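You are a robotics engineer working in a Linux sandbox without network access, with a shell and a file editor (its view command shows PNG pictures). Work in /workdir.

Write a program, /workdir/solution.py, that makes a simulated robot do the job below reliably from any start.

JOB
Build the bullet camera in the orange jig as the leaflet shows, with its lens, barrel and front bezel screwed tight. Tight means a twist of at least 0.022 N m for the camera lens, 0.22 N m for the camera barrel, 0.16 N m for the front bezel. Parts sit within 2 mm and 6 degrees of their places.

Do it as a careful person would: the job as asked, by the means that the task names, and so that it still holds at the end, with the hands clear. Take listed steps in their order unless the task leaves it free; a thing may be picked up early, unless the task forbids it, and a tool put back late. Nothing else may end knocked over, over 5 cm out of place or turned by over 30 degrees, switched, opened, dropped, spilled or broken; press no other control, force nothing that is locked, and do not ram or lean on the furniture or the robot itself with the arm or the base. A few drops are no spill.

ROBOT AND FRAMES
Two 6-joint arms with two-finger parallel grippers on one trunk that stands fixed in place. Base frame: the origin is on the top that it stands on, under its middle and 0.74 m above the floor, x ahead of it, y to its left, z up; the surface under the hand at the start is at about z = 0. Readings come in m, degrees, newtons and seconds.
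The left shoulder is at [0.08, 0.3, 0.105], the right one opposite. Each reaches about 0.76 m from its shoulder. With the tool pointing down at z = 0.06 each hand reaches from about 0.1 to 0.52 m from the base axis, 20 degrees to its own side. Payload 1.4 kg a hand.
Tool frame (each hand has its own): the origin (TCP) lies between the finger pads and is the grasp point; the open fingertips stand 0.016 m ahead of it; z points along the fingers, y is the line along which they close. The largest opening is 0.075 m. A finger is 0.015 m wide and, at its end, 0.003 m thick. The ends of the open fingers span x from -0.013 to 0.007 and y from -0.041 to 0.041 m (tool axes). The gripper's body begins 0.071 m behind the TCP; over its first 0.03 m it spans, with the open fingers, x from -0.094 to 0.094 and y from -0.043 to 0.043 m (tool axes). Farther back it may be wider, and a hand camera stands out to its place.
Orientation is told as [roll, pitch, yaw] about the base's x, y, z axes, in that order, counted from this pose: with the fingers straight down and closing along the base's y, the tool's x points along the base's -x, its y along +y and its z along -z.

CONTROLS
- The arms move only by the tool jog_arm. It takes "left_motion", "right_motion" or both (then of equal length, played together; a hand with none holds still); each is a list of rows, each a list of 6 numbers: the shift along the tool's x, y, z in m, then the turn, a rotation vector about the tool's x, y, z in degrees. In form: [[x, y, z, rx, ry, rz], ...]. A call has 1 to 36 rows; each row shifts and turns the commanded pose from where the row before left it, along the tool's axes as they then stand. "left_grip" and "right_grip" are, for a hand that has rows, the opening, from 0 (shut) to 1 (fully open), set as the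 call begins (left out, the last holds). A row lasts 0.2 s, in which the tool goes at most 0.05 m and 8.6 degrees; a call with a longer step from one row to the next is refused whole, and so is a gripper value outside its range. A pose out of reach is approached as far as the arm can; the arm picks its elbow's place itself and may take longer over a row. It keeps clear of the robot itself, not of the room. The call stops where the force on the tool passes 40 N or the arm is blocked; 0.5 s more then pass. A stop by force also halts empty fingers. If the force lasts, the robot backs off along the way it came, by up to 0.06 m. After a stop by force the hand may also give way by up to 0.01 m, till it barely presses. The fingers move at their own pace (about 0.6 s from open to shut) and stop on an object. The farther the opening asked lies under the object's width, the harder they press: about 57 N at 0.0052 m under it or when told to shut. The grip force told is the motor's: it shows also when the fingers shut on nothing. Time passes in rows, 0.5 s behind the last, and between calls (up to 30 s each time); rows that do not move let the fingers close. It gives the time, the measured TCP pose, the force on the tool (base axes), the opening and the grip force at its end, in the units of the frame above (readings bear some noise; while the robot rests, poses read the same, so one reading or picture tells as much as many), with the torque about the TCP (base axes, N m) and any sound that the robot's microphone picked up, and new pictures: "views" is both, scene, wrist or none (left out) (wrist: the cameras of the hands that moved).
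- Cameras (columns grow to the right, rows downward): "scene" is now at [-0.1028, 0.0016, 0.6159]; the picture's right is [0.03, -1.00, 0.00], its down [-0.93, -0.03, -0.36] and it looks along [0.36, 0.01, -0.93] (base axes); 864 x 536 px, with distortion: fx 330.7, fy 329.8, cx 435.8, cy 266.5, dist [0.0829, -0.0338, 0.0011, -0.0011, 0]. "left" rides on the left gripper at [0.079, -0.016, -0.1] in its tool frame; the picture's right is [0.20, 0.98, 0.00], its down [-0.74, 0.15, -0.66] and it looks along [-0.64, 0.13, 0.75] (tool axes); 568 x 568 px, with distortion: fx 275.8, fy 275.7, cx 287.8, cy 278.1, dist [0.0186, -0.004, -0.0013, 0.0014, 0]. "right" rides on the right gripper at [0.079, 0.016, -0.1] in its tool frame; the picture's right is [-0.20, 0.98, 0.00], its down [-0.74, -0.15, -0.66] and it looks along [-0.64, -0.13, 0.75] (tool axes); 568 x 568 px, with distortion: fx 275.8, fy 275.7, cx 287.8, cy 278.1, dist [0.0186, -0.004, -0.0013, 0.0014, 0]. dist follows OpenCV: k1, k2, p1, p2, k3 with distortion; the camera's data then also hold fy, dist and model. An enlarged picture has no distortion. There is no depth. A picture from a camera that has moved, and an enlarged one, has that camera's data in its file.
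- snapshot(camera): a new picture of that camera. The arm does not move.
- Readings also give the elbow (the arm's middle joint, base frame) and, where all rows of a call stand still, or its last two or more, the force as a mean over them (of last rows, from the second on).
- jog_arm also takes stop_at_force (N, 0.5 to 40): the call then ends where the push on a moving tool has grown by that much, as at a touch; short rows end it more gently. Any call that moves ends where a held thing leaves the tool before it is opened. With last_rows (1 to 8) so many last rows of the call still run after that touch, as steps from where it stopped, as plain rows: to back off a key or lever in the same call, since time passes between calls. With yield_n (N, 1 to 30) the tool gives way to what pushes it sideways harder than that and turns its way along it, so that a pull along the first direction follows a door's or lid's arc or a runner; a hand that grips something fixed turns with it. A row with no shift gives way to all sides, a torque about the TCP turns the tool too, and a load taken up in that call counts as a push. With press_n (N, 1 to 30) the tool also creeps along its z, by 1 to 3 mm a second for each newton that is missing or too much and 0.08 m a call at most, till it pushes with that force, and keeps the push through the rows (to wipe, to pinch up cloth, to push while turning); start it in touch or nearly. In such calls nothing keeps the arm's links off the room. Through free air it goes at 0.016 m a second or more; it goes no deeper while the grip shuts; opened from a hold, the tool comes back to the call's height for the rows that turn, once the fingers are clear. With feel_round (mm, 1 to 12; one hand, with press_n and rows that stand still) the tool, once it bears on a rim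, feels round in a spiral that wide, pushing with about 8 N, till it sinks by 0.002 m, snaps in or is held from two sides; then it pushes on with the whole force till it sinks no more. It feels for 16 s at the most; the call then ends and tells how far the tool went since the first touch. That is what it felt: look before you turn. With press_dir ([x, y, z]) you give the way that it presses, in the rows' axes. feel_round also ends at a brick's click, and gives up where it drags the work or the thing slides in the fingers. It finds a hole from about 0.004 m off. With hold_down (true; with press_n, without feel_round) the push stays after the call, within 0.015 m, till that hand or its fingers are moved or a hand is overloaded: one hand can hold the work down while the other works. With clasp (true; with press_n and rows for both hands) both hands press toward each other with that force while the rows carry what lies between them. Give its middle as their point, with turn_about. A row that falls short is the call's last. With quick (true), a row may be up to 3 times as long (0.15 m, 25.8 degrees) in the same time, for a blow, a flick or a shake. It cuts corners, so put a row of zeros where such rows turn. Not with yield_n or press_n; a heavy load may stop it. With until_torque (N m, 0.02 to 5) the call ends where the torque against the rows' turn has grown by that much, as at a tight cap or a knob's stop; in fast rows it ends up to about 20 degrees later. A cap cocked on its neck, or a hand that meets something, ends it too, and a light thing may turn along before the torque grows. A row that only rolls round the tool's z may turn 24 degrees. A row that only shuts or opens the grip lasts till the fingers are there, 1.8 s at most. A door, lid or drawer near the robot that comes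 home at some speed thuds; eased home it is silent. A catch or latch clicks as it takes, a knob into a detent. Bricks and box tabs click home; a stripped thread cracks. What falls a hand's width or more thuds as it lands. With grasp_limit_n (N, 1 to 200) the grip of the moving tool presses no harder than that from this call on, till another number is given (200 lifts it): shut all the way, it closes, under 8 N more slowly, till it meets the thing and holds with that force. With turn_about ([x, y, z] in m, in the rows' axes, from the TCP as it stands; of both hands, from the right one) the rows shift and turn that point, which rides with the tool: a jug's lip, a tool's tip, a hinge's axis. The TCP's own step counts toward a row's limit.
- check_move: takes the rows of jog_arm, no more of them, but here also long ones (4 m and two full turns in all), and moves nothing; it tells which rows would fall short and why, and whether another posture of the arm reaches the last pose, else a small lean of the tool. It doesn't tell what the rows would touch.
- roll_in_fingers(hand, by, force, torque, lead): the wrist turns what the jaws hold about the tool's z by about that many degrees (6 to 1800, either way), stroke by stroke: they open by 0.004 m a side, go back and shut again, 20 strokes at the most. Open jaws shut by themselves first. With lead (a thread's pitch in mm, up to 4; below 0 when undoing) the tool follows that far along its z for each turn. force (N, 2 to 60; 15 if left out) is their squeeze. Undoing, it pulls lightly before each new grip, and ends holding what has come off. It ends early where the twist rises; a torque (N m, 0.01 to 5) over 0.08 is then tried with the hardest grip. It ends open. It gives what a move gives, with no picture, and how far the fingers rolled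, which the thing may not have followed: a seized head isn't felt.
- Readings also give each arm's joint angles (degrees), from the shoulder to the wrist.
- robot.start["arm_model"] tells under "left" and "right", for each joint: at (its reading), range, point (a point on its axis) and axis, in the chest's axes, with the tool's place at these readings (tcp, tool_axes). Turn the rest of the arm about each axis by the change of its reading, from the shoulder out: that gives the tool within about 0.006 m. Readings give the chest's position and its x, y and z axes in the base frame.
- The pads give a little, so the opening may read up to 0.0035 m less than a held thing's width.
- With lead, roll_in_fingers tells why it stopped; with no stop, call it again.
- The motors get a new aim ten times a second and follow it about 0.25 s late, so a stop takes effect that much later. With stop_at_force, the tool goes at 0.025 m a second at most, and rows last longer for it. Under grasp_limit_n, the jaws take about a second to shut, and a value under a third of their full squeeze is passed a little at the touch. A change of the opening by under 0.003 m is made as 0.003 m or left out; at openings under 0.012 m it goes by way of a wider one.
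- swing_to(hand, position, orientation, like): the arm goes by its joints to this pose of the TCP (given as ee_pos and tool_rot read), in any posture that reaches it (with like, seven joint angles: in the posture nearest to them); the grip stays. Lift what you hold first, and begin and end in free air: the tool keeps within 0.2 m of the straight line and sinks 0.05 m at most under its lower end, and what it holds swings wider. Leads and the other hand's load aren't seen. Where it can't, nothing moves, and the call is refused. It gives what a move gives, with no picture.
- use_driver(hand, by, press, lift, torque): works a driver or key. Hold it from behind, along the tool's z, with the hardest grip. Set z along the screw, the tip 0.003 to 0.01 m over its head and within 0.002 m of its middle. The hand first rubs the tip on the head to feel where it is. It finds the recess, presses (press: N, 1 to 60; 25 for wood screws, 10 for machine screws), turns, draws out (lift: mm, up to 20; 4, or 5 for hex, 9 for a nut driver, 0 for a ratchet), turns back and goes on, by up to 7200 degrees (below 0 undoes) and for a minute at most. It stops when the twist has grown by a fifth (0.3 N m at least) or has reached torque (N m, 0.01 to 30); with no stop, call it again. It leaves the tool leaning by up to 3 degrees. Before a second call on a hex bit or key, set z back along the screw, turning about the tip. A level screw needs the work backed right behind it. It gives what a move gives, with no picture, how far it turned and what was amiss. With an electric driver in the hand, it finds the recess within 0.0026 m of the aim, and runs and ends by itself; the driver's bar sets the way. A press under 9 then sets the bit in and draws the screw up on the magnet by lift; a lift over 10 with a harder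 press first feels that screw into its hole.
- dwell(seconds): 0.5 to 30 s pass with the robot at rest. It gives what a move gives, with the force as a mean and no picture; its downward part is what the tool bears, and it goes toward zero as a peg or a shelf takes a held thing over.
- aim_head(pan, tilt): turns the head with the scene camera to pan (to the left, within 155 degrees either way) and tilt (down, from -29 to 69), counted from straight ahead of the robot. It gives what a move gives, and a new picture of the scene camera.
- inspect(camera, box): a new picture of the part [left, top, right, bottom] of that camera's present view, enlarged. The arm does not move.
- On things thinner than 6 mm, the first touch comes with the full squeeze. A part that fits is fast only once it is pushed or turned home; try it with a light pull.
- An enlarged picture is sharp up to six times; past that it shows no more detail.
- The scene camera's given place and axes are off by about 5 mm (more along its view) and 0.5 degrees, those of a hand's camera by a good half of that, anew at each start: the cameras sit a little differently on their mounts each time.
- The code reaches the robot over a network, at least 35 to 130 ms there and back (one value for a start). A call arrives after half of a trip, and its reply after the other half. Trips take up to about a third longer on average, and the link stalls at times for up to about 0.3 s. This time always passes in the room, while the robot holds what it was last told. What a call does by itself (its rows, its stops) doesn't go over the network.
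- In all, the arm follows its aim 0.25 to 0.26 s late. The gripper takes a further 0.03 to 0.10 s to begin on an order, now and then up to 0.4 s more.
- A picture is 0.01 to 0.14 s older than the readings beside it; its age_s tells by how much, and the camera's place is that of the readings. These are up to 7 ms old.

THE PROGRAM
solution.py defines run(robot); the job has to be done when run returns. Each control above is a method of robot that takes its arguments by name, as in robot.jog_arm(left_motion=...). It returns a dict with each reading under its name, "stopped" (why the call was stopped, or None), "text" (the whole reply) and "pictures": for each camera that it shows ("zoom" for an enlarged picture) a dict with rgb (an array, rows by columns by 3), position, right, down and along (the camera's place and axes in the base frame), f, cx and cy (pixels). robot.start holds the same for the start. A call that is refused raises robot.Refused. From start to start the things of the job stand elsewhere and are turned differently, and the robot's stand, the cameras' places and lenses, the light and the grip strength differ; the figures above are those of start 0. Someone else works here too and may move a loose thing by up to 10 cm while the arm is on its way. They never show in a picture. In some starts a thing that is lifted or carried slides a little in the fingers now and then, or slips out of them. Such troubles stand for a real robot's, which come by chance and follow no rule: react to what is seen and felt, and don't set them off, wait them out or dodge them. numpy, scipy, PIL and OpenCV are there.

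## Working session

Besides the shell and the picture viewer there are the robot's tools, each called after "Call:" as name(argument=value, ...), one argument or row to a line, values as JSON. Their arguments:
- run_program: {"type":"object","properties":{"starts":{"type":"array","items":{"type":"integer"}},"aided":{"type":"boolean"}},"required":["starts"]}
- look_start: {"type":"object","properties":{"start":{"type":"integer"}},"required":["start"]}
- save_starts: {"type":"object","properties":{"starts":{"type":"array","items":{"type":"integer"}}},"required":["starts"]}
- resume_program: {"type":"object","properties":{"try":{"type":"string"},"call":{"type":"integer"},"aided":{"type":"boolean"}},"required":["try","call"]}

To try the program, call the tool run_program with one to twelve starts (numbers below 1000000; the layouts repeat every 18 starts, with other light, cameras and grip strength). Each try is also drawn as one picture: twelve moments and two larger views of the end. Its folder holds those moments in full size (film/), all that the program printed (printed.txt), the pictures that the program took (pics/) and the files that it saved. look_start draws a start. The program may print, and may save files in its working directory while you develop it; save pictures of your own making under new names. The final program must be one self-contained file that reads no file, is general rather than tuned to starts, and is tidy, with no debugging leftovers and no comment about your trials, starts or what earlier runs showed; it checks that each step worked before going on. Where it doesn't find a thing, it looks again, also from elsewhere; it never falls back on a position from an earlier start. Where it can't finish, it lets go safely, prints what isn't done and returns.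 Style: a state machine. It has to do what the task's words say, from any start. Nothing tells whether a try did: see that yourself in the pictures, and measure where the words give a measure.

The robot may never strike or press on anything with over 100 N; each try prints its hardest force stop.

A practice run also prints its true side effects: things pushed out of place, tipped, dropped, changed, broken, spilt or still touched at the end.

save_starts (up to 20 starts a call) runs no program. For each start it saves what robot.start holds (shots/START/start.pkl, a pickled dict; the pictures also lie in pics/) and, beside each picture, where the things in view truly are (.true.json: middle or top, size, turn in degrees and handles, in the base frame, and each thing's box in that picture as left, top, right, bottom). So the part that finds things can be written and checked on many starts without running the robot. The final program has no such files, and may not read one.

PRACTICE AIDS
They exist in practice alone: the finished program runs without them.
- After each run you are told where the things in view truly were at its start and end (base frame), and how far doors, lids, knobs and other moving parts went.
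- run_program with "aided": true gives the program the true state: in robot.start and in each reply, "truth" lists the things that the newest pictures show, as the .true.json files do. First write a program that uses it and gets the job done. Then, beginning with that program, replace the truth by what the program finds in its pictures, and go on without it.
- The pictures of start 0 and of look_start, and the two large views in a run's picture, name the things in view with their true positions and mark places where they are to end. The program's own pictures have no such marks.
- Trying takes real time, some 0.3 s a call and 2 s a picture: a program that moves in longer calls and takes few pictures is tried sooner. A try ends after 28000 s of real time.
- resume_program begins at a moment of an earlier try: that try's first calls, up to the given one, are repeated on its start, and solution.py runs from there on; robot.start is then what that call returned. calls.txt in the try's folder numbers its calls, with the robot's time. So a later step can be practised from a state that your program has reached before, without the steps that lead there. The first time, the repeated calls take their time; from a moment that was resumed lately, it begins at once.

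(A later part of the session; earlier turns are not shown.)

```bash
cd /workdir && cat src/a_geom.py src/b1_shape.py src/b2_kinds.py
```

```text
"""Builds the bullet camera in the orange jig.

The parts are found by fitting edge models to enlarged pictures. The same fits
calibrate the arms, whose readings are some degrees off. A state machine then
takes the parts in the leaflet's order: find, plan, pick, fit, screw, check.

Lengths are in mm and angles in radians; a pose is a 4 x 4 matrix.
"""
from dataclasses import dataclass, field
from functools import cache, cached_property
from itertools import islice

import cv2
import numpy as np
from scipy.spatial import ConvexHull
from scipy.spatial.transform import Rotation

DEG = np.pi / 180
X, Y, Z = np.eye(3)


class Setback(Exception):
    """A step did not work out; the state machine looks again and retries."""


# ---------------------------------------------------------------- poses

def shift(offset):
    """The pose (or stack of poses) of a pure translation."""
    offset = np.asarray(offset, float)
    pose = np.tile(np.eye(4), offset.shape[:-1] + (1, 1))
    pose[..., :3, 3] = offset
    return pose


def lift(height):
    return shift(np.multiply.outer(height, Z))


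def turn(axis, angle=1.0):
    """The pose (or stack of poses) of a pure rotation by axis * angle."""
    vector = np.asarray(axis, float) * np.asarray(angle, float)[..., None]
    pose = np.tile(np.eye(4), vector.shape[:-1] + (1, 1))
    matrix = Rotation.from_rotvec(vector.reshape(-1, 3)).as_matrix()
    pose[..., :3, :3] = matrix.reshape(vector.shape + (3,))
    return pose


def turned(pose, axis, angle=1.0):
    """The pose turned about an outer axis through its own origin."""
    origin = pose[..., :3, 3]
    return shift(origin) @ turn(axis, angle) @ shift(-origin) @ pose


def inv(pose):
    return np.linalg.inv(pose)


def apply(pose, points):
    return points @ np.swapaxes(pose[..., :3, :3], -1, -2) + pose[..., None, :3, 3]


def from_twist(twist):
    return shift(twist[..., :3]) @ turn(twist[..., 3:])


def to_twist(pose):
    return np.concatenate([pose[..., :3, 3], Rotation.from_matrix(pose[..., :3, :3]).as_rotvec()], -1)


def adjoint(pose):
    """Maps a small twist in the pose's own axes to the outer axes."""
    rotation = pose[:3, :3]
    result = np.zeros((6, 6))
    result[:3, :3] = result[3:, 3:] = rotation
    result[:3, 3:] = np.cross(pose[:3, 3], rotation.T).T
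    return result


def between(start, end, count):
    """Poses along the straight way from start (left out) to end."""
    share = np.arange(1, count + 1)[:, None] / count
    return start @ from_twist(share * to_twist(inv(start) @ end))


def norm(vector):
    return np.linalg.norm(vector, axis=-1)


def unit(vector):
    return vector / (norm(vector)[..., None] + 1e-12)


def wrap(angle):
    return (angle + np.pi) % (2 * np.pi) - np.pi


def yaw_of(pose):
    return np.arctan2(pose[..., 1, 0], pose[..., 0, 0])


def tilt_of(pose):
    return np.arccos(np.clip(pose[..., 2, 2], -1, 1))



# ---------------------------------------------------------------- shapes

class Shape:
    """A thing's edges, solids and colours in its own axes, z up from its foot."""

    def __init__(self):
        self.edges = np.zeros((0, 2, 3))
        self.skin = np.zeros((0, 3))
        self.flanks, self.tubes, self.hulls, self.paints = [], [], [], []

    @cached_property
    def middle(self):
        return (self.skin.min(0) + self.skin.max(0)) / 2

    @cached_property
    def radius(self):
        return norm(self.skin - self.middle).max()

    @cached_property
    def height(self):
        return self.skin[:, 2].max()

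    @staticmethod
    def ring(radius, z, at=(0, 0), count=16):
        angle = np.arange(count) * 2 * np.pi / count
        return np.c_[at[0] + radius * np.cos(angle), at[1] + radius * np.sin(angle), np.full(count, z)]

    def _add_edges(self, points, stretches):
        self.edges = np.concatenate([self.edges, np.stack(np.broadcast_arrays(points, stretches), 1)])
        return self

    def circle(self, radius, z, at=(0, 0), count=48):
        stretch = 2 * np.pi * radius / max(count, 1)
        return self._add_edges(self.ring(radius, z, at, count), np.cross(Z, self.ring(stretch, 0, count=count)))

    def line(self, corners, count=8):
        for start, end in zip(np.array(corners[:-1], float), np.array(corners[1:], float)):
            self._add_edges(start + np.linspace(0.1, 0.9, count)[:, None] * (end - start),
                            (end - start) / max(count, 1))
        return self

    def rectangle(self, half, z, at=(0, 0), count=8):
        signs = (1, 1), (-1, 1), (-1, -1), (1, -1), (1, 1)
        return self.line([(at[0] + a * half[0], at[1] + b * half[1], z) for a, b in signs], count)

    def tube(self, radius, low, high, bore=0, at=(0, 0), rims=(48, 48), flank=6):
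        """An upright tube, with so many edge points on its two rims and on each flank."""
        for z, count in zip((low, high), rims):
            for rim in filter(None, (radius, bore)):
                self.circle(rim, z, at, count)
        self.tubes.append((np.array(at), radius, bore, low, high))
        if flank:
            levels = low + (high - low) * np.linspace(0.1, 0.9, flank)
            self.flanks.append((np.array(at), radius, levels, Z * (high - low) / flank))
        levels = np.linspace(low, high, 2 + int((high - low) / 6))
        self.skin = np.vstack([self.skin] + [self.ring(radius, z, at, 4 * int(2 + radius / 4)) for z in levels])
        return self

    def hull(self, corners):
        """A convex solid without edges to look for."""
        self.hulls.append(np.unique(ConvexHull(corners).equations.round(4), axis=0))
        self.skin = np.vstack([self.skin, corners])
        return self

    def box(self, half, low, high, at=(0, 0), rims=(8, 8)):
        self.rectangle(half, low, at, rims[0]).rectangle(half, high, at, rims[1])
        return self.hull([(at[0] + a * half[0], at[1] + b * half[1], z)
                          for a in (-1, 0, 1) for b in (-1, 0, 1) for z in (low, high)])

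    def paint(self, colour, *rings):
        """Notes the colour that the thing has on these rings of (radius, z)."""
        self.paints.append((colour, np.vstack([self.ring(*ring) for ring in rings])))
        return self

    def outline(self, eye):
        """The edge points that are seen from eye, and the stretch of edge that each stands for."""
        edges = [self.edges]
        for at, radius, levels, stretch in self.flanks:
            toward = eye[:2] - at
            spread = np.arccos(min(1, radius / norm(toward)))
            for angle in np.arctan2(toward[1], toward[0]) + np.array([spread, -spread]):
                points = [*(at + radius * np.array([np.cos(angle), np.sin(angle)])), 0] + levels[:, None] * Z
                edges.append(np.stack(np.broadcast_arrays(points, stretch), 1))
        edges = np.concatenate(edges)
        return edges[~self.hides(edges[:, 0], eye)].transpose(1, 0, 2)

    def hides(self, points, eye, grow=-0.12):
        """Which of the points the solids, grown by so much, hide from eye."""
        rays = eye - points + 1e-9
        hidden = np.zeros(len(points), bool)
        a = (rays[:, :2] ** 2).sum(1)
        for at, radius, bore, low, high in self.tubes:
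            b, c = ((points[:, :2] - at) * rays[:, :2]).sum(1), ((points[:, :2] - at) ** 2).sum(1)
            ends = (np.array([[low - grow], [high + grow]]) - points[:, 2]) / rays[:, 2]
            root = np.sqrt(np.maximum(b * b - a * (c - (radius + grow) ** 2), 0))
            enter = np.maximum(np.maximum(ends.min(0), 0), (-b - root) / a)
            leave = np.minimum(np.minimum(ends.max(0), 1), (-b + root) / a)
            widest = np.maximum(enter * (a * enter + 2 * b), leave * (a * leave + 2 * b)) + c
            hidden |= (leave > enter) & ((widest > (bore - grow) ** 2) | (bore == 0))
        for planes in self.hulls:
            if (planes @ [*eye, 1]).max() < 12:
                continue  # A camera's own housing hides nothing.
            rate = rays @ planes[:, :3].T
            meet = (grow - planes[:, 3] - points @ planes[:, :3].T) / rate
            hidden |= np.where(rate > 0, meet, 1).min(1) > np.where(rate < 0, meet, 0).max(1)
        return hidden

    def distance(self, points):
        """How far the points are at least from the solids; below zero inside."""
        result = np.full(points.shape[:-1], np.inf)
        for at, radius, bore, low, high in self.tubes:
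            out = norm(points[..., :2] - at)
            across = np.maximum(out - radius, bore - out) if bore else out - radius
            along = np.maximum(low - points[..., 2], points[..., 2] - high)
            result = np.minimum(result, np.maximum(across, along))
        for planes in self.hulls:
            result = np.minimum(result, (points @ planes[:, :3].T + planes[:, 3]).max(-1))
        return result


def gap(shape, poses, solids):
    """The least distance, up to 30, between the shape at each of the poses and the (shape, pose) solids."""
    stack = poses.reshape(-1, 4, 4)
    result = np.full(len(stack), 30.0)
    middles = apply(stack, shape.middle[None])[:, 0]
    for other, pose in solids:
        near = other.distance(apply(inv(pose), middles)) < shape.radius + result
        near[near] = shape.distance(apply(inv(stack[near]) @ pose, other.middle[None])[:, 0]) < other.radius + 30
        if near.any():
            relative = inv(pose) @ stack[near]
            result[near] = np.min([result[near], other.distance(apply(relative, shape.skin)).min(1),
                                   shape.distance(apply(inv(relative), other.skin)).min(1)], axis=0)
    return result.reshape(poses.shape[:-2])


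def in_sight(points, eye, solids):
    """Which of the points none of the (shape, pose) solids hides from eye."""
    result = np.ones(len(points), bool)
    rays = unit(points - eye)
    for shape, pose in solids:
        toward = pose[:3, :3] @ shape.middle + pose[:3, 3] - eye
        near = result & (toward @ toward - (rays @ toward) ** 2 < shape.radius ** 2)
        if near.any():
            result[near] = ~shape.hides(apply(inv(pose), points[near]), apply(inv(pose), eye)[0], grow=0.4)
    return result


RODS = (-17, 0), (17, 0)


def jig_shape():
    shape = Shape().box((55, 40), 0, 6, rims=(12, 12)).box((30.2, 24.1), 6, 10, rims=(12, 0))
    shape.rectangle((30.2, 24.1), 18, count=12).rectangle((19.1, 14.9), 18, count=4)
    for a in (-1, 1):
        shape.box((6.4, 24.1), 10, 18, (a * 23.8, 0), (0, 0)).box((30.2, 5.4), 10, 18, (0, a * 18.7), (0, 0))
        for b in (-1, 1):
            shape.circle(3.7, 6, (a * 46.5, b * 31.2), 8)
    return shape.paint("orange", (22.5, 18))


def ribbed_board_shape():
    shape = Shape().box((85, 80), 0, 8, rims=(20, 20))
    for x, y, apart, half in (-44, 42, 15, 26), (44, 42, 12, 15), (44, -42, 12, 15), (-44, -42, 12, 15):
        for side in (-1, 1):
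            shape.box((2.5, half), 8, 16, (x + side * apart, y), (0, 3))
    return shape.paint("wood", (75, 8), (25, 8))


def peg_board_shape():
    shape = Shape().box((75, 45), 0, 8, rims=(20, 20)).tube(11.5, 8, 15, 7.3, (50, -24), (16, 16), 0)
    for at in (-50, -24), (-50, 24), (0, -24), (0, 24):
        shape.tube(2, 8, 12, at=at, rims=(0, 0), flank=1)
    return shape.paint("wood", (38, 8), (15, 8))


def leaflet_shape():
    corners = [(-210, 55, 265), (-210, -96, 0), (210, -96, 0), (210, 55, 265), (-210, 55, 265)]
    return Shape().line(corners, 40).hull(corners + [(-210, 96, 0), (210, 96, 0)])


def cap_shape():
    shape = Shape().box((16.6, 12.6), 0, 13, rims=(4, 0)).tube(29, 13, 22.8).tube(24, 22.8, 35)
    for at in RODS:
        shape.tube(4, 35, 39, at=at, rims=(12, 12), flank=2).tube(2, 39, 71, at=at, rims=(0, 0), flank=12)
        shape.tube(1.6, 71, 77, at=at, rims=(0, 0), flank=0)
    return shape.paint("pale", (10, 35), (22, 35))


def ring_shape():
    return Shape().tube(29, 0, 3.6, 25.4, rims=(48, 48), flank=0).paint("blue", (27.2, 3.6))


def board_shape(thickness=1.6, bore=0):
    shape = Shape().tube(23, 0, thickness, bore, flank=0)
    for at in RODS:
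        shape.circle(2.5, thickness, at, 16)
    return shape


def power_board_shape():
    shape = board_shape().box((7, 7.6), 1.6, 10.3, (0, -0.6), (5, 5)).box((7, 2.9), 1.6, 10.7, (0, 12), (4, 4))
    return shape.rectangle((5.5, 1.25), 10.7, (0, 12), 4).paint("green", (21, 1.6))


def sensor_board_shape():
    shape = board_shape().tube(9.5, 1.6, 13.5, 6.35, rims=(32, 32), flank=4)
    return shape.rectangle((3.5, 3.5), 2.4, (0, 16), 3).rectangle((3.5, 3.5), 2.4, (0, -16), 3).paint("red", (21.3, 1.6))


def diode_ring_shape():
    shape = board_shape(6, 9.73)
    for angle in np.array([30, 54, 78, 102, 126, 150]) * DEG:
        for side in (-18, 18):
            shape.tube(2.6, 6, 10, at=(side * np.cos(angle), side * np.sin(angle)), rims=(8, 0), flank=1)
    return shape.paint("dark", (12, 6))


def lens_shape():
    shape = Shape().tube(6, 0, 7, rims=(24, 24), flank=3).tube(7.1, 7, 16, rims=(24, 0), flank=5)
    shape.tube(8.5, 16, 30, rims=(24, 32), flank=8).circle(6.5, 30, count=16)
    return shape.paint("dark", (8.5, 27), (8.5, 19), (7.1, 10))


def sleeve_shape(radius, bore, height, colour):
    shape = Shape().tube(radius, 0, height, bore, rims=(32, 32))
    return shape.paint(colour, ((radius + bore) / 2, height), (radius, 0.7 * height), (radius, 0.3 * height))


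def barrel_shape():
    shape = Shape().tube(29, 0, 58, 24.6, rims=(48, 0), flank=12).tube(26.1, 58, 65, 24.6, rims=(0, 48), flank=2)
    return shape.circle(29, 45.8).circle(29, 48.8).circle(29, 58).paint("pale", (29, 30), (29, 53))


def bezel_shape():
    return Shape().tube(30, 0, 13.8, rims=(64, 64)).circle(22.2, 13.8).paint("dark", (26, 13.8), (30, 7))


FINGERTIP = 15.5


def finger_shape(opening):
    """The outlines of both fingers as the hand's own camera sees them."""
    shape = Shape()
    for side in (-1, 1):
        for corners, count in (([(5, 0, 14.9), (-4.6, 0, 14.9)], 4), ([(6.6, 0.3, 14.9), (6.6, 2, 14.9)], 2),
                               ([(-4.6, 0, 14.9), (-17.6, 0, 0), (-41, 1.65, -25)], 10),
                               ([(6.6, 3.05, 14), (6.6, 7.65, -12.2), (6.6, 15.1, -30)], 12)):
            shape.line((np.array(corners) + Y * opening / 2) * [1, side, 1], count)
    shape.skin = shape.edges[:, 0]
    return shape


@cache
def hand_shape(opening):
    """The solids of a gripper with its camera and motor."""
    shape = Shape()
    sections = [(FINGERTIP, -6, 3), (-12, -29, 7.7), (-42, -54, 19), (-71, -94, 24)]
    for side in (-1, 1):
        rings = np.array([[(x, side * (opening / 2 + y), z) for x in (7, (7 + back) / 2, back) for y in (0, thick)]
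                          for z, back, thick in sections])
        for low, high in zip(rings, rings[1:]):
            shape.hull(np.linspace(low, high, 6).reshape(-1, 3))
    camera = Shape().box((16, 34), -16, 16).skin
    shape.hull(apply(shift([88, 0, -112]) @ turn(Y, -41 * DEG), camera)).box((51, 46), -92, -71, (-44, 0), (0, 0))
    return shape.tube(32, -200, -92, at=(-44, 0), rims=(0, 0), flank=0)


@dataclass(eq=False)
class Kind:
    """A sort of thing, and for a part how it is held."""
    name: str
    shape: Shape
    symmetry: int = 0       # in how many turns about its axis it looks the same; 0: in any
    grip: tuple = ()        # radius and height where it is held, and how far the fingertips go past there
    squeeze: float = 20     # newtons
    may_lie: bool = False


JIG = Kind("jig", jig_shape(), 2)
RIBBED_BOARD = Kind("ribbed board", ribbed_board_shape(), 1)
PEG_BOARD = Kind("peg board", peg_board_shape(), 1)
LEAFLET = Kind("leaflet", leaflet_shape(), 1)
CAP = Kind("tail cap", cap_shape(), 2, (29, 18, 6), 30)
RING = Kind("sealing ring", ring_shape(), 0, (29, 1.8, 5), 3)
POWER = Kind("power board", power_board_shape(), 1, (23, 0.8, 4.5))
BRASS = Kind("brass spacer", sleeve_shape(5, 2.85, 12, "brass"), 0, (5, 7.5, 4.5), may_lie=True)
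SENSOR = Kind("sensor board", sensor_board_shape(), 2, (9.5, 9, 4.5))
LENS = Kind("camera lens", lens_shape(), 0, (8.5, 24, 5.5), may_lie=True)
NYLON = Kind("nylon spacer", sleeve_shape(5, 2.54, 14, "pale"), 0, (5, 8.5, 5), may_lie=True)
DIODES = Kind("diode ring", diode_ring_shape(), 2, (23, 3, 6))
HOOD = Kind("lens hood", sleeve_shape(12.5, 9.2, 16.8, "dark"), 0, (12.5, 12, 5), 5, may_lie=True)
BARREL = Kind("camera barrel", barrel_shape(), 0, (29, 48, 9), may_lie=True)
BEZEL = Kind("front bezel", bezel_shape(), 0, (30, 8.5, 5.5))
```

```bash
cd /workdir && cat src/c_arm.py src/d_vision.py src/e_search.py
```

```text
# ---------------------------------------------------------------- arms

class Kinematics:
    """One arm's geometry, as read from its motors and as calibrated.

    Its six angles have the same sense in both arms: the tool's rotation is
    Rz(q0) Ry(q1 + q2 + q3) Rx(q4) Rz(q5).
    """
    SHOULDER = np.array([20.0, 0, 105])
    UPPER_ARM = np.array([0, 0, 264.0])
    FOREARM = np.array([-60.0, 0, 245])
    WRIST = np.array([0, 0, 74.0])
    HAND = np.array([44, 0, 166.3])
    HAND_MASS_AT = np.array([-37.0, 0, -110, 1])
    AXES = np.array([Z, Y, Y, Y, X, Z])
    LIMITS = np.array([[-145, -88, 8, -88, -80, -118], [145, 118, 175, 88, 80, 118]]) * DEG
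    LINKS = {1: Shape().box((36, 50), -35, 300, rims=(0, 0)),
             2: Shape().box((40, 36), -30, 275, (-50, 0), (0, 0)),
             3: Shape().tube(36, -30, 45, rims=(0, 0)).box((66, 31), 45, 105, (-33, 0), (0, 0))}

    def __init__(self, foot):
        self.foot = foot
        self.offset = np.zeros(6)
        self.sag = np.zeros(6)
        self.stand = np.eye(4)

    def frames(self, joints):
        """The frames of the six joints and of the tool, as read."""
        links = [self.foot, self.SHOULDER, self.UPPER_ARM, self.FOREARM, self.WRIST, np.zeros(3)]
        steps = shift(links) @ turn(self.AXES, joints)
        frames = [steps[..., 0, :, :]]
        for index in range(1, 6):
            frames.append(frames[-1] @ steps[..., index, :, :])
        return np.stack(frames + [frames[-1] @ shift(self.HAND)], -3)

    def read_pose(self, joints):
        return self.frames(joints)[..., 6, :, :]

    def read_joints(self, pose):
        """The inverse of read_pose; NaN where the arm is too short."""
        wrist = pose[..., :3, 3] - pose[..., :3, :3] @ self.HAND - self.foot
        swing = np.arctan2(wrist[..., 1], wrist[..., 0])
        hand = turn(Z, -swing) @ pose
        pitch = np.arctan2(hand[..., 0, 2], hand[..., 2, 2]) % (2 * np.pi)
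        out = norm(wrist[..., :2]) - self.SHOULDER[0] - self.WRIST[2] * np.sin(pitch)
        up = wrist[..., 2] - self.SHOULDER[2] - self.WRIST[2] * np.cos(pitch)
        upper, fore = norm(self.UPPER_ARM), norm(self.FOREARM)
        with np.errstate(invalid="ignore"):
            bend = np.arccos((out ** 2 + up ** 2 - upper ** 2 - fore ** 2) / (2 * upper * fore))
        shoulder = np.arctan2(out, up) - np.arctan2(fore * np.sin(bend), upper + fore * np.cos(bend))
        elbow = bend - np.arctan2(self.FOREARM[0], self.FOREARM[2])
        return np.stack([swing, shoulder, elbow, pitch - shoulder - elbow,
                         -np.arcsin(np.clip(hand[..., 1, 2], -1, 1)),
                         np.arctan2(hand[..., 1, 0], hand[..., 1, 1])], -1)

    def screws(self, joints):
        """Each joint's twist in the base frame, and the lever of the hand's weight about it."""
        frames = self.stand @ self.frames(joints)
        axes = np.einsum("...jab,jb->...ja", frames[..., :6, :3, :3], self.AXES)
        points = frames[..., :6, :3, 3]
        mass = (frames[..., 6:, :3, :] @ self.HAND_MASS_AT)
        return np.concatenate([np.cross(points, axes), axes], -1), np.cross(mass - points, axes)[..., 2]

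    def true_pose(self, joints):
        joints = joints + self.offset
        return self.stand @ self.read_pose(joints + self.sag * self.screws(joints)[1])

    def joints_for(self, pose):
        """The inverse of true_pose."""
        sagged = self.read_joints(inv(self.stand) @ pose)
        return sagged - self.sag * self.screws(np.nan_to_num(sagged))[1] - self.offset

    def links(self, joints):
        """The arm's links as (shape, pose) solids."""
        frames = self.stand @ self.frames(joints + self.offset)
        return [(shape, frames[..., index, :, :]) for index, shape in self.LINKS.items()]

    def slack(self, pose):
        """How far the joint nearest to its end is from it; below zero if out of reach."""
        joints = self.joints_for(pose)
        return np.nan_to_num(np.minimum(joints - self.LIMITS[0], self.LIMITS[1] - joints).min(-1), nan=-1)



# ---------------------------------------------------------------- pictures

@dataclass
class Fit:
    """A shape laid onto a picture: its pose in the camera's axes and how well that is known."""
    pose: np.ndarray
    information: np.ndarray
    score: float
    share_seen: float


class View:
    """An enlarged picture, in which shapes are found by their edges and colours."""
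    # Hue and half its range in degrees, least and most saturation.
    HUES = {"blue": (220, 25, 0.3, 1), "green": (130, 40, 0.2, 1), "red": (0, 14, 0.3, 1),
            "orange": (17, 12, 0.4, 1), "brass": (42, 15, 0.55, 1), "wood": (32, 14, 0.25, 0.7)}

    def __init__(self, picture, pose):
        self.focal, self.centre = picture["f"], np.array([picture["cx"], picture["cy"]])
        self.image = cv2.GaussianBlur(picture["rgb"].astype(np.float32), (0, 0), 1.0)
        self.muted = 0.6 * self.image + 0.4 * self.image.mean(2, keepdims=True)
        self.size = np.array(self.image.shape[1::-1])
        self.pose = pose
        self.random = np.random.default_rng(0)
        self._maps = {}

    def project(self, points):
        return points[..., :2] / np.maximum(points[..., 2:], 1) * self.focal + self.centre

    def shows(self, pixels, margin=3):
        return ((pixels > margin) & (pixels < self.size - 1 - margin)).all(-1)

    def maps(self, step):
        """Edge directions and colours of the picture shrunk by step."""
        if step not in self._maps:
            image = cv2.resize(self.image, None, fx=1 / step, fy=1 / step, interpolation=cv2.INTER_AREA)
            dx, dy = (cv2.Sobel(np.log(image + 25), -1, *order) / 8 for order in ((1, 0), (0, 1)))
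            xx, xy, yy = (cv2.GaussianBlur(term.sum(2), (0, 0), 0.6) for term in (dx * dx, dx * dy, dy * dy))
            power = xx + yy + 0.03 ** 2
            hue, saturation, value = cv2.split(cv2.cvtColor(image, cv2.COLOR_RGB2HSV))
            bright = np.percentile(value, 90)
            maps = {"straight": (xx - yy) / power, "slanted": 2 * xy / power, "dark": (value < 0.6 * bright) & (value * saturation < 0.15 * bright),
                    "pale": (value > 0.45 * bright) & (saturation < 0.27)}
            for name, (middle, width, least, most) in self.HUES.items():
                maps[name] = ((abs((hue - middle + 180) % 360 - 180) < width) & (value > 0.15 * bright)
                              & (saturation > least) & (saturation <= most))
            self._maps[step] = {name: layer.astype(np.float32) for name, layer in maps.items()}
        return self._maps[step]

    def outline(self, shape, pose):
        """The shape's edge points that face the camera, with their pixels, normals and weights."""
        points, stretches = shape.outline(inv(pose)[:3, 3])
        pixels = self.project(apply(pose, points))
        along = self.project(apply(pose, points + 0.1 * stretches)) - pixels
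        return points, pixels, unit(along)[:, ::-1] * [1, -1], norm(along) / norm(along).sum()

    def clear(self, points, others):
        """Which points (camera axes) are in the picture and not behind one of the (shape, pose) others."""
        return self.shows(self.project(points)) & in_sight(apply(self.pose, points), self.pose[:3, 3], others)

    def colour_share(self, shape, pose, others=()):
        """The share of the shape's surface that has the colour it should have."""
        matches = [[1.0]]
        for colour, points in shape.paints:
            points = apply(pose, points[~shape.hides(points, inv(pose)[:3, 3])])
            column, row = (self.project(points[self.clear(points, others)]) / 2).astype(int).T
            matches.append(self.maps(2)[colour][row, column])
        return np.concatenate(matches).mean()

    def colour_area(self, colour, place, reach):
        """How many square mm of this colour lie within reach of a place (camera axes)."""
        scale = self.focal / place[2] / 2
        left, top, right, bottom = np.maximum(0, np.add.outer([-reach * scale, reach * scale],
                                                              self.project(place) / 2).ravel()).astype(int)
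        return self.maps(2)[colour][top:bottom, left:right].sum() / scale ** 2

    def _correlate(self, name, step, pixels, weights, reach):
        """The weighted sum of a map over the pixels, for all shifts up to reach."""
        cells = np.rint((pixels + 0.5) / step - 0.5).astype(int)
        corner = cells.min(0)
        stamp = np.zeros(np.ptp(cells, axis=0)[::-1] + 1, np.float32)
        np.add.at(stamp, tuple((cells - corner).T[::-1]), weights)
        window = cv2.warpAffine(self.maps(step)[name], np.c_[np.eye(2), reach - corner],
                                tuple(np.add(stamp.shape[::-1], 2 * reach)), flags=cv2.INTER_NEAREST)
        return cv2.matchTemplate(window, stamp, cv2.TM_CCORR)

    def slide(self, shape, pose, reach, coloured=False, count=1):
        """Slides the shape across the line of sight by up to reach; gives the best (score, pose) pairs."""
        middle = apply(pose, shape.middle)[0]
        scale = self.focal / middle[2]
        step = max(1, round(scale * np.clip(min(shape.radius / 22, reach / 4), 0.4, 2.5)))
        cells = int(reach * scale / step) + 1
        _, pixels, normals, lengths = self.outline(shape, pose)
        across, down = normals.T
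        score = (self._correlate("straight", step, pixels, (across ** 2 - down ** 2) * lengths, cells)
                 + self._correlate("slanted", step, pixels, 2 * across * down * lengths, cells))
        for colour, points in shape.paints if coloured else ():
            points = points[~shape.hides(points, inv(pose)[:3, 3])]
            if len(points):
                share = self._correlate(colour, step, self.project(apply(pose, points)), 1 / len(points), cells)
                score *= 0.5 + 0.5 * share
        peaks = np.argwhere(score >= cv2.dilate(score, np.ones((5, 5))))
        results = []
        for row, column in peaks[np.argsort(-score[tuple(peaks.T)])[:count]]:
            moved = middle + np.array([column - cells, row - cells, 0]) * step / scale
            results.append((score[row, column], shift(moved - middle) @ pose))
        return results

    def _edges_across(self, pixels, normals, reach, finest):
        """For each pixel and each step of up to reach along its normal: the nearest edge and its strength."""
        steps = np.arange(-reach - 2, reach + 3)
        profiles = []
        for aside in (-2, 0, 2):
            spots = (pixels + aside * normals[:, ::-1] * [1, -1])[:, None] + steps[:, None] * normals[:, None]
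            profiles.append(cv2.remap(self.muted, spots.astype(np.float32), None, cv2.INTER_LINEAR,
                                      borderMode=cv2.BORDER_REPLICATE))
        profile, steps = np.mean(profiles, 0), steps[2:-2]
        slope = norm(profile[:, 2:] - profile[:, :-2]) / 2
        before, here, after = slope[:, :-2], slope[:, 1:-1], slope[:, 2:]
        peak = (here > before) & (here >= after) & (here > norm(profiles[2] - profiles[0])[:, 2:-2] / 2)
        contrast = peak * here / (profile[:, 2:-2].mean(2) + 25)
        offset = steps + np.clip((before - after) / np.minimum(2 * (before + after - 2 * here), -1e-9), -0.5, 0.5)
        strongest = np.argsort(-contrast, axis=1)[:, :6]
        offset, contrast = (np.take_along_axis(table, strongest, 1) for table in (offset, contrast))
        strength = np.interp(contrast, [0.006, 0.016, 0.06], [0, 0.7, 1])
        choice = (strength[:, None] / (finest + abs(offset[:, None] - steps[:, None]))).argmax(2)
        return np.take_along_axis(offset, choice, 1), np.take_along_axis(strength, choice, 1)

    def match(self, shape, pose, covariance, others=()):
        """Draws the shape's edges onto those of the picture.

        An edge easily catches its neighbour, so a swarm of poses round the given one settles, and the best wins.
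        """
        start, prior = pose, inv(covariance)
        scale = self.focal / apply(pose, shape.middle)[0, 2]
        finest = max(1.5, 0.2 * scale)
        widest = max(2 * finest, scale * np.clip(shape.radius / 15, 1, 5))
        for width, swarm in (widest, 150), (widest / 2, 50), (finest, 1):
            points, pixels, normals, lengths = self.outline(shape, pose)
            seen = self.clear(apply(pose, points), others)
            if seen.sum() < 12:
                return Fit(start, prior, 0, 0)
            points, normals, placed = points[seen], normals[seen], apply(pose, points[seen])
            reach, rows = int(3 * width), np.arange(len(points))
            edges, strengths = self._edges_across(pixels[seen], normals, reach, finest)
            pull = np.c_[normals, -(normals * placed[:, :2]).sum(1) / placed[:, 2]]
            pull = pull * self.focal / placed[:, 2:] @ pose[:3, :3]
            jacobian = np.c_[pull, np.cross(points, pull)]
            products = (jacobian[:, :, None] * jacobian[:, None]).reshape(-1, 36)
            scatter = np.linalg.cholesky(inv(prior + 6 * products.mean(0).reshape(6, 6) / width ** 2))
            twists = np.linspace(0, 1.2, swarm)[:, None] * self.random.normal(size=(swarm, 6)) @ scatter.T
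            back = to_twist(inv(pose) @ start)
            for tolerance in [*np.geomspace(max(width, finest), finest, 5), finest, finest]:
                moved = twists @ jacobian.T
                cells = np.clip(np.rint(moved).astype(int) + reach, 0, 2 * reach)
                target, strength = edges[rows, cells], strengths[rows, cells]
                weight = strength / (1 + (2 * (target - moved) / tolerance) ** 2) ** 2 * (3 / finest) ** 2
                information = (weight @ products).reshape(-1, 6, 6)
                twists = np.linalg.solve(information + prior,
                                         (weight * target @ jacobian + prior @ back)[..., None])[..., 0]
            # Creases within the silhouette often don't show, so they count less.
            crease = np.all([shape.hides(apply(inv(pose), 2 * (placed + side * np.c_[normals, 0 * rows])),
                                         inv(pose)[:3, 3]) for side in (-0.4, 0.4)], axis=0)
            scores = np.average(strength * np.exp(-((target - twists @ jacobian.T) / finest) ** 2), 1,
                                lengths[seen] * np.where(crease, 0.5, 1))
            best = (scores - 0.01 * ((twists - back) @ prior * (twists - back)).sum(1)).argmax()
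            pose = pose @ from_twist(twists[best])
        return Fit(pose, information[best], scores[best], lengths[seen].sum())


# ---------------------------------------------------------------- searching

WORK_AREA = np.array([[-40, -580], [680, 520]])
ARM_FEET = {"left": np.array([60.0, 300, 0]), "right": np.array([60.0, -300, 0])}


def trunk_shape():
    shape = Shape().tube(58, 0, 15, rims=(0, 0)).box((35, 42), 0, 250, (-5, 0), (0, 0))
    for foot in ARM_FEET.values():
        shape.tube(50, 0, 65, at=foot[:2], rims=(0, 0))
    return shape


TRUNK = trunk_shape(), np.eye(4)
TABLE = Shape().box((2000, 2000), -200, 0), np.eye(4)


def spread(across, up, tilt, yaw):
    """A covariance from standard deviations in mm and degrees."""
    return np.diag(np.square([across, across, up, tilt * DEG, tilt * DEG, yaw * DEG]))


def table_grid(pitch):
    xs, ys = np.meshgrid(*(np.arange(low, high, pitch) for low, high in WORK_AREA.T))
    return np.c_[xs.ravel(), ys.ravel(), np.zeros(xs.size)]


def attitudes(kind, toppled):
    """The ways in which a thing may rest, about its middle: upright, or else leaning and lying."""
    if toppled:
        leans = (14, 28, 90, 103) if kind.may_lie else (14, 28)
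        turns = [turn(Z, way * DEG) @ turn(X, lean * DEG)
                 for lean in leans for way in range(0, 360, 15 if lean > 45 else 45)]
    elif kind is LEAFLET:
        turns = turn(Z, np.arange(-120, -60, 1.5) * DEG)
    else:
        step = np.clip(7 / kind.shape.radius, 3 * DEG, 10 * DEG)
        turns = turn(Z, np.arange(0, 2 * np.pi / kind.symmetry, step) if kind.symmetry else [0])
    return np.array(turns) @ shift(-kind.shape.middle)


def rest_along_sight(view, shape, pose, solids):
    """Moves a pose along the line of sight until the shape rests on the table or on the solids."""
    ray = apply(pose, shape.middle)[0] - view.pose[:3, 3]
    heights = np.arange(0, 25, 2) - apply(pose, shape.skin)[:, 2].min()
    for moved in shift(heights[:, None] * ray / ray[2]) @ pose:
        if gap(shape, moved, solids) > -1.5:
            return moved
    return None


def propose(views, kind, solids, thorough):
    """Yields (view, place) for the spots that look most like a thing of this kind."""
    shape, hits, places = kind.shape, [], []
    reach = np.clip(shape.radius, 60, 90)
    spots = table_grid(1.9 * reach) + Z * shape.middle[2]
    ways = attitudes(kind, False)[::7 if kind.grip else 2]
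    if thorough and kind.grip:
        ways = np.concatenate([ways, attitudes(kind, True)[::5]])
    for view in views:
        for spot, seen in zip(spots, apply(inv(view.pose), spots)):
            if seen[2] < 100 or not view.shows(view.project(seen), -reach * view.focal / seen[2]):
                continue
            if thorough or all(view.colour_area(colour, seen, reach + 20) > 0.1 * shape.radius ** 2
                               for colour, _ in shape.paints):
                hits += [(score, view, view.pose @ pose) for way in inv(view.pose) @ shift(spot) @ ways
                         for score, pose in view.slide(shape, way, reach, True, 4)]
    for _, view, pose in sorted(hits, key=lambda hit: -hit[0]):
        ray = apply(pose, shape.middle)[0] - view.pose[:3, 3]
        place = view.pose[:3, 3] + ray * (shape.middle[2] - view.pose[2, 3]) / ray[2]
        outside = (np.clip(place[:2], *WORK_AREA) != place[:2]).any()
        if outside or any(norm(place - other) < 0.7 * shape.radius + 4 for other in places):
            continue
        if view.shows(view.project(apply(inv(view.pose) @ pose, shape.skin))).mean() > (0.8 if kind.grip else 0.5):
            places.append(place)
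            pose = rest_along_sight(view, shape, pose, solids)
            if pose is not None and view.clear(apply(inv(view.pose) @ pose, shape.skin), solids).mean() > 0.4:
                yield view, apply(pose, shape.middle)[0]


def identify(view, kind, place, solids):
    """The likeliest (score, pose) of a thing of this kind whose middle is near place."""
    shape = kind.shape
    loose = spread(5, 5, 8 if kind.grip else 0.5, 10)
    best = 0, None
    for toppled in (False, True) if kind.grip else (False,):
        starts = [view.slide(shape, inv(view.pose) @ shift(place) @ way, 6 + shape.radius / 6, True)[0]
                  for way in attitudes(kind, toppled)]
        for _, pose in sorted(starts, key=lambda start: -start[0])[:3]:
            if toppled and kind.symmetry:
                pose = view.match(shape, pose, loose, solids).pose
                pose = max((view.slide(shape, pose @ shift(shape.middle) @ way, 2)[0]
                            for way in attitudes(kind, False)), key=lambda start: start[0])[1]
            fit = view.match(shape, pose, loose, solids)
            score = fit.score * (0.5 + 0.5 * view.colour_share(shape, fit.pose, solids))
            score *= min(1, 0.1 + 1.3 * fit.share_seen) * (0.93 if toppled else 1)
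            if score > best[0]:
                best = score, view.pose @ fit.pose
        if best[0] > 0.7:
            break
    return best
```

```bash
cd /workdir && cat src/f_belief.py src/g_hand.py
```

```text
# ---------------------------------------------------------------- estimation

@dataclass
class Guess:
    """A pose, and the twist in its own axes by which it follows each of the filter's unknowns."""
    pose: np.ndarray
    slopes: np.ndarray

    def __matmul__(self, other):
        return Guess(self.pose @ other.pose, adjoint(inv(other.pose)) @ self.slopes + other.slopes)

    def inverse(self):
        return Guess(inv(self.pose), -adjoint(self.pose) @ self.slopes)


class Belief:
    """One Kalman filter over the cameras' mounts, the arms' errors and the things' poses."""
    SIZE = 6 * 28

    def __init__(self):
        self.unknowns = []
        self.covariance = np.zeros((self.SIZE, self.SIZE))

    def certain(self, pose):
        return Guess(pose, np.zeros((6, self.SIZE)))

    def doubt(self, guess):
        return guess.slopes @ self.covariance @ guess.slopes.T

    def surprise(self, guess, measured, noise):
        """By how many standard deviations a measured pose misses the guess."""
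        miss = to_twist(inv(guess.pose) @ measured)
        return np.sqrt(miss @ np.linalg.solve(self.doubt(guess) + noise, miss))

    def observe(self, predict, measured, noise):
        """Takes in a measured pose; predict() gives the guess of it."""
        before = [unknown.value.copy() for unknown in self.unknowns]
        change = np.zeros(self.SIZE)
        for _ in range(3):
            guess = predict()
            gain = self.covariance @ guess.slopes.T @ inv(self.doubt(guess) + noise)
            change = gain @ (to_twist(inv(guess.pose) @ measured) + guess.slopes @ change)
            for unknown, value in zip(self.unknowns, before):
                step = change[unknown.span]
                unknown.value[:] = value + step if value.ndim == 1 else value @ from_twist(step)
        keep = np.eye(self.SIZE) - gain @ guess.slopes
        self.covariance = keep @ self.covariance @ keep.T + gain @ noise @ gain.T


class Unknown:
    """Six of the filter's unknowns: a pose or a vector, which the filter changes in place."""

    def __init__(self, belief, value, covariance):
        self.belief, self.value = belief, value
        self.span = slice(6 * len(belief.unknowns), 6 * len(belief.unknowns) + 6)
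        self.slopes = np.eye(belief.SIZE)[self.span]
        belief.unknowns.append(self)
        self.loosen(covariance)

    def guess(self):
        return Guess(self.value.copy(), self.slopes)

    def loosen(self, covariance):
        self.belief.covariance[self.span, self.span] += covariance

    def become(self, guess, covariance):
        """Takes the value of a guess, with its doubt and some more."""
        mapping = np.eye(self.belief.SIZE)
        mapping[self.span] = guess.slopes
        self.belief.covariance = mapping @ self.belief.covariance @ mapping.T
        self.value[:] = guess.pose
        self.loosen(covariance)


class Thing:
    """A fixture or a part. Its unknown is its pose on its carrier: a hand, another thing or the table (None)."""

    def __init__(self, belief, kind):
        self.kind, self.shape = kind, kind.shape
        self.unknown = Unknown(belief, np.eye(4), 0)
        self.carrier = None
        self.found = False

    def guess(self):
        return self.carrier.guess() @ self.unknown.guess() if self.carrier else self.unknown.guess()

    @property
    def pose(self):
        return self.guess().pose

    @property
    def middle(self):
        return apply(self.pose, self.shape.middle)[0]

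    def put(self, pose, covariance):
        self.carrier, self.found = None, True
        self.unknown.become(self.unknown.belief.certain(pose), covariance)

    def pass_to(self, carrier, covariance):
        self.unknown.become(carrier.guess().inverse() @ self.guess() if carrier else self.guess(), covariance)
        self.carrier = carrier


# ---------------------------------------------------------------- the robot

class Link:
    """Calls the robot and keeps its latest readings."""

    def __init__(self, robot):
        self.robot = robot
        self.readings = dict(robot.start)

    def __call__(self, control, **arguments):
        try:
            reply = getattr(self.robot, control)(**arguments)
        except self.robot.Refused as refusal:
            raise Setback(f"{control} was refused: {refusal}") from refusal
        self.readings.update(reply)
        return reply


def pose_of_picture(picture):
    axes = np.column_stack([picture["right"], picture["down"], picture["along"]])
    return shift(1000 * np.array(picture["position"])) @ turn(Rotation.from_matrix(axes).as_rotvec())


class Camera:
    """A camera on a carrier, the head or a hand, with a mount that is only roughly known."""

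    def __init__(self, link, name, carrier, mount):
        self.link, self.name, self.carrier, self.mount = link, name, carrier, mount
        self.lens = link.robot.start["pictures"][name]
        self.size = np.array(self.lens["rgb"].shape[1::-1])

    def guess(self):
        return self.carrier.guess() @ self.mount.guess()

    def pixels(self, points):
        points = apply(inv(self.guess().pose), points)
        flat = np.clip(points[:, :2] / np.maximum(points[:, 2:], 1), -1.3, 1.3)
        square = (flat ** 2).sum(1, keepdims=True)
        first, second = self.lens.get("dist", (0, 0))[:2]
        return flat * (1 + first * square + second * square ** 2) * self.lens["f"] + [self.lens["cx"], self.lens["cy"]]

    def look(self, points):
        """An enlarged picture that takes in the points."""
        pixels = np.clip(self.pixels(points), 0, self.size)
        half = self.size / 2 * np.clip((np.ptp(pixels, axis=0) / self.size).max(), 1 / 6, 1)
        middle = np.clip((pixels.min(0) + pixels.max(0)) / 2, half, self.size - half)
        box = np.rint([*(middle - half), *(middle + half)]).astype(int).tolist()
        return View(self.link("inspect", camera=self.name, box=box)["pictures"]["zoom"], self.guess().pose)


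class Head:
    def __init__(self, link, belief):
        self.link, self.belief = link, belief
        self.pose = pose_of_picture(link.robot.start["pictures"]["scene"])
        self.camera = Camera(link, "scene", self, Unknown(belief, np.eye(4), spread(5, 9, 0.5, 0.5)))

    def guess(self):
        return self.belief.certain(self.pose)

    def aim(self, pan, tilt):
        self.pose = pose_of_picture(self.link("aim_head", pan=pan, tilt=tilt)["pictures"]["scene"])
        self.camera.mount.loosen(spread(0.5, 0.5, 0.1, 0.1))


class Hand:
    """One arm with its gripper and camera. Poses are true ones; joint angles are as read."""
    WIDEST = 75
    # What the arm's calibration leaves unexplained, and over what travel that changes.
    WOBBLE, WOBBLE_TRAVEL = spread(0.6, 0.6, 0.17, 0.17), 200

    def __init__(self, link, belief, side):
        self.link, self.side = link, side
        self.outward = 1 if side == "left" else -1
        self.arm = Kinematics(ARM_FEET[side])
        self.stand = Unknown(belief, self.arm.stand, spread(10, 4, 0.7, 1))
        self.offset = Unknown(belief, self.arm.offset, np.diag(np.square([1, 1, 1.5, 3, 3, 2])) * DEG ** 2)
        self.arm.sag[:] = np.array([0, 0.0004, 0.0004, 0.01, 0.008, 0]) * DEG
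        self.sag = Unknown(belief, self.arm.sag, np.diag(np.square([0, 0.001, 0.002, 0.003, 0.003, 0])) * DEG ** 2)
        self.wobble = Unknown(belief, np.eye(4), self.WOBBLE)
        mount = inv(self.read_pose) @ pose_of_picture(link.robot.start["pictures"][side])
        self.camera = Camera(link, side, self, Unknown(belief, mount, spread(2.2, 4, 0.25, 0.25)))
        self.aim = self.read_pose
        self.load = None

    def reading(self, name):
        return np.array(self.link.readings[f"{self.side}_{name}"], float)

    @property
    def read_pose(self):
        turning = Rotation.from_euler("xyz", self.reading("tool_rot"), degrees=True).as_rotvec()
        return shift(1000 * self.reading("ee_pos")) @ turn(turning) @ turn(Y, np.pi)

    @property
    def joints(self):
        return self.arm.read_joints(self.read_pose)

    @property
    def opening(self):
        return 1000 * float(self.reading("width"))

    @property
    def shape(self):
        return hand_shape(round(self.opening))

    @property
    def pose(self):
        return self.arm.true_pose(self.joints) @ self.wobble.value

    def guess(self):
        pose = self.arm.true_pose(self.joints)
        screws, levers = self.arm.screws(self.joints + self.arm.offset)
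        slopes = (adjoint(self.arm.stand) @ self.stand.slopes
                  + screws.T @ (self.offset.slopes + levers[:, None] * self.sag.slopes))
        return Guess(pose, adjoint(inv(pose)) @ slopes) @ self.wobble.guess()

    def solids(self):
        return [(self.shape, self.pose)] + self.arm.links(self.joints)

    def joints_for(self, poses):
        return self.arm.joints_for(poses @ inv(self.wobble.value))

    def _jog(self, aims, **options):
        """Sends the rows that lead through the aims; tells why they were cut short, if they were."""
        rows, before = [], self.read_pose
        for aim in aims:
            step = to_twist(inv(self.aim) @ aim)
            row = np.r_[np.round(step[:3] / 1000, 4), np.round(step[3:] / DEG, 2)]
            self.aim = self.aim @ from_twist(np.r_[row[:3] * 1000, row[3:] * DEG])
            rows.append(row.tolist())
        reply = self.link("jog_arm", **{f"{self.side}_motion": rows}, **options)
        moved = to_twist(inv(before) @ self.read_pose)
        keep = np.exp(-(norm(moved[:3]) + 100 * norm(moved[3:])) / self.WOBBLE_TRAVEL)
        self.wobble.become(Guess(from_twist(keep * to_twist(self.wobble.value)), keep * self.wobble.slopes),
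                           (1 - keep ** 2) * self.WOBBLE)
        reason = reply["stopped"] or ("out of reach" if "out of reach" in reply["text"] else None)
        if reason:
            self.aim = self.read_pose
        return reason

    def follow(self, path, pace=35, rest=0, **options):
        """Moves through the joint angles of path, at pace mm a row, and then rests for so many rows."""
        fine = np.concatenate([path[:1]] + [np.linspace(a, b, 21)[1:] for a, b in zip(path, path[1:])])
        poses = self.arm.read_pose(fine)
        steps = to_twist(inv(poses[:-1]) @ poses[1:])
        effort = np.maximum(norm(steps[:, :3]) / pace, norm(steps[:, 3:]) / (min(pace, 7) * DEG))
        effort = np.r_[0, np.cumsum(effort + 1e-6)]
        marks = np.linspace(0, effort[-1], int(effort[-1]) + 2)[1:]
        aims = list(self.arm.read_pose(np.column_stack([np.interp(marks, effort, angles) for angles in fine.T])))
        aims += aims[-1:] * rest
        for first in range(0, len(aims), 36):
            reason = self._jog(aims[first:first + 36], **options)
            if reason:
                return reason
        return None

    def glide(self, *poses, pace=8, **options):
        """Moves straight from pose to pose."""
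        path = [self.arm.read_joints(self.aim)]
        for pose in poses:
            start = self.arm.true_pose(path[-1]) @ self.wobble.value
            path.extend(self.joints_for(between(start, pose, 1 + int(norm(pose[:3, 3] - start[:3, 3]) / 8))))
        if not np.isfinite(path).all():
            raise Setback("a pose is out of reach")
        return self.follow(np.clip(path, *self.arm.LIMITS), pace, **options)

    def error(self, pose):
        """How far the tool is from the pose, in base axes."""
        return self.pose[:3, 3] - pose[:3, 3]

    def settle(self, pose, tolerance=0.3, tries=6):
        """Corrects the aim until the tool, free in the air, has truly come to the pose."""
        self.glide(pose, rest=1)
        for _ in range(tries):
            if norm(self.error(pose)) < tolerance:
                break
            self.aim = self.aim @ from_twist(0.5 * to_twist(inv(self.aim) @ self.read_pose))
            self.glide(pose, rest=1)

    def grip(self, opening, force=200):
        share = float(np.clip(opening / self.WIDEST, 0, 1))
        self._jog([self.aim] * 2, grasp_limit_n=force, **{f"{self.side}_grip": share})
```

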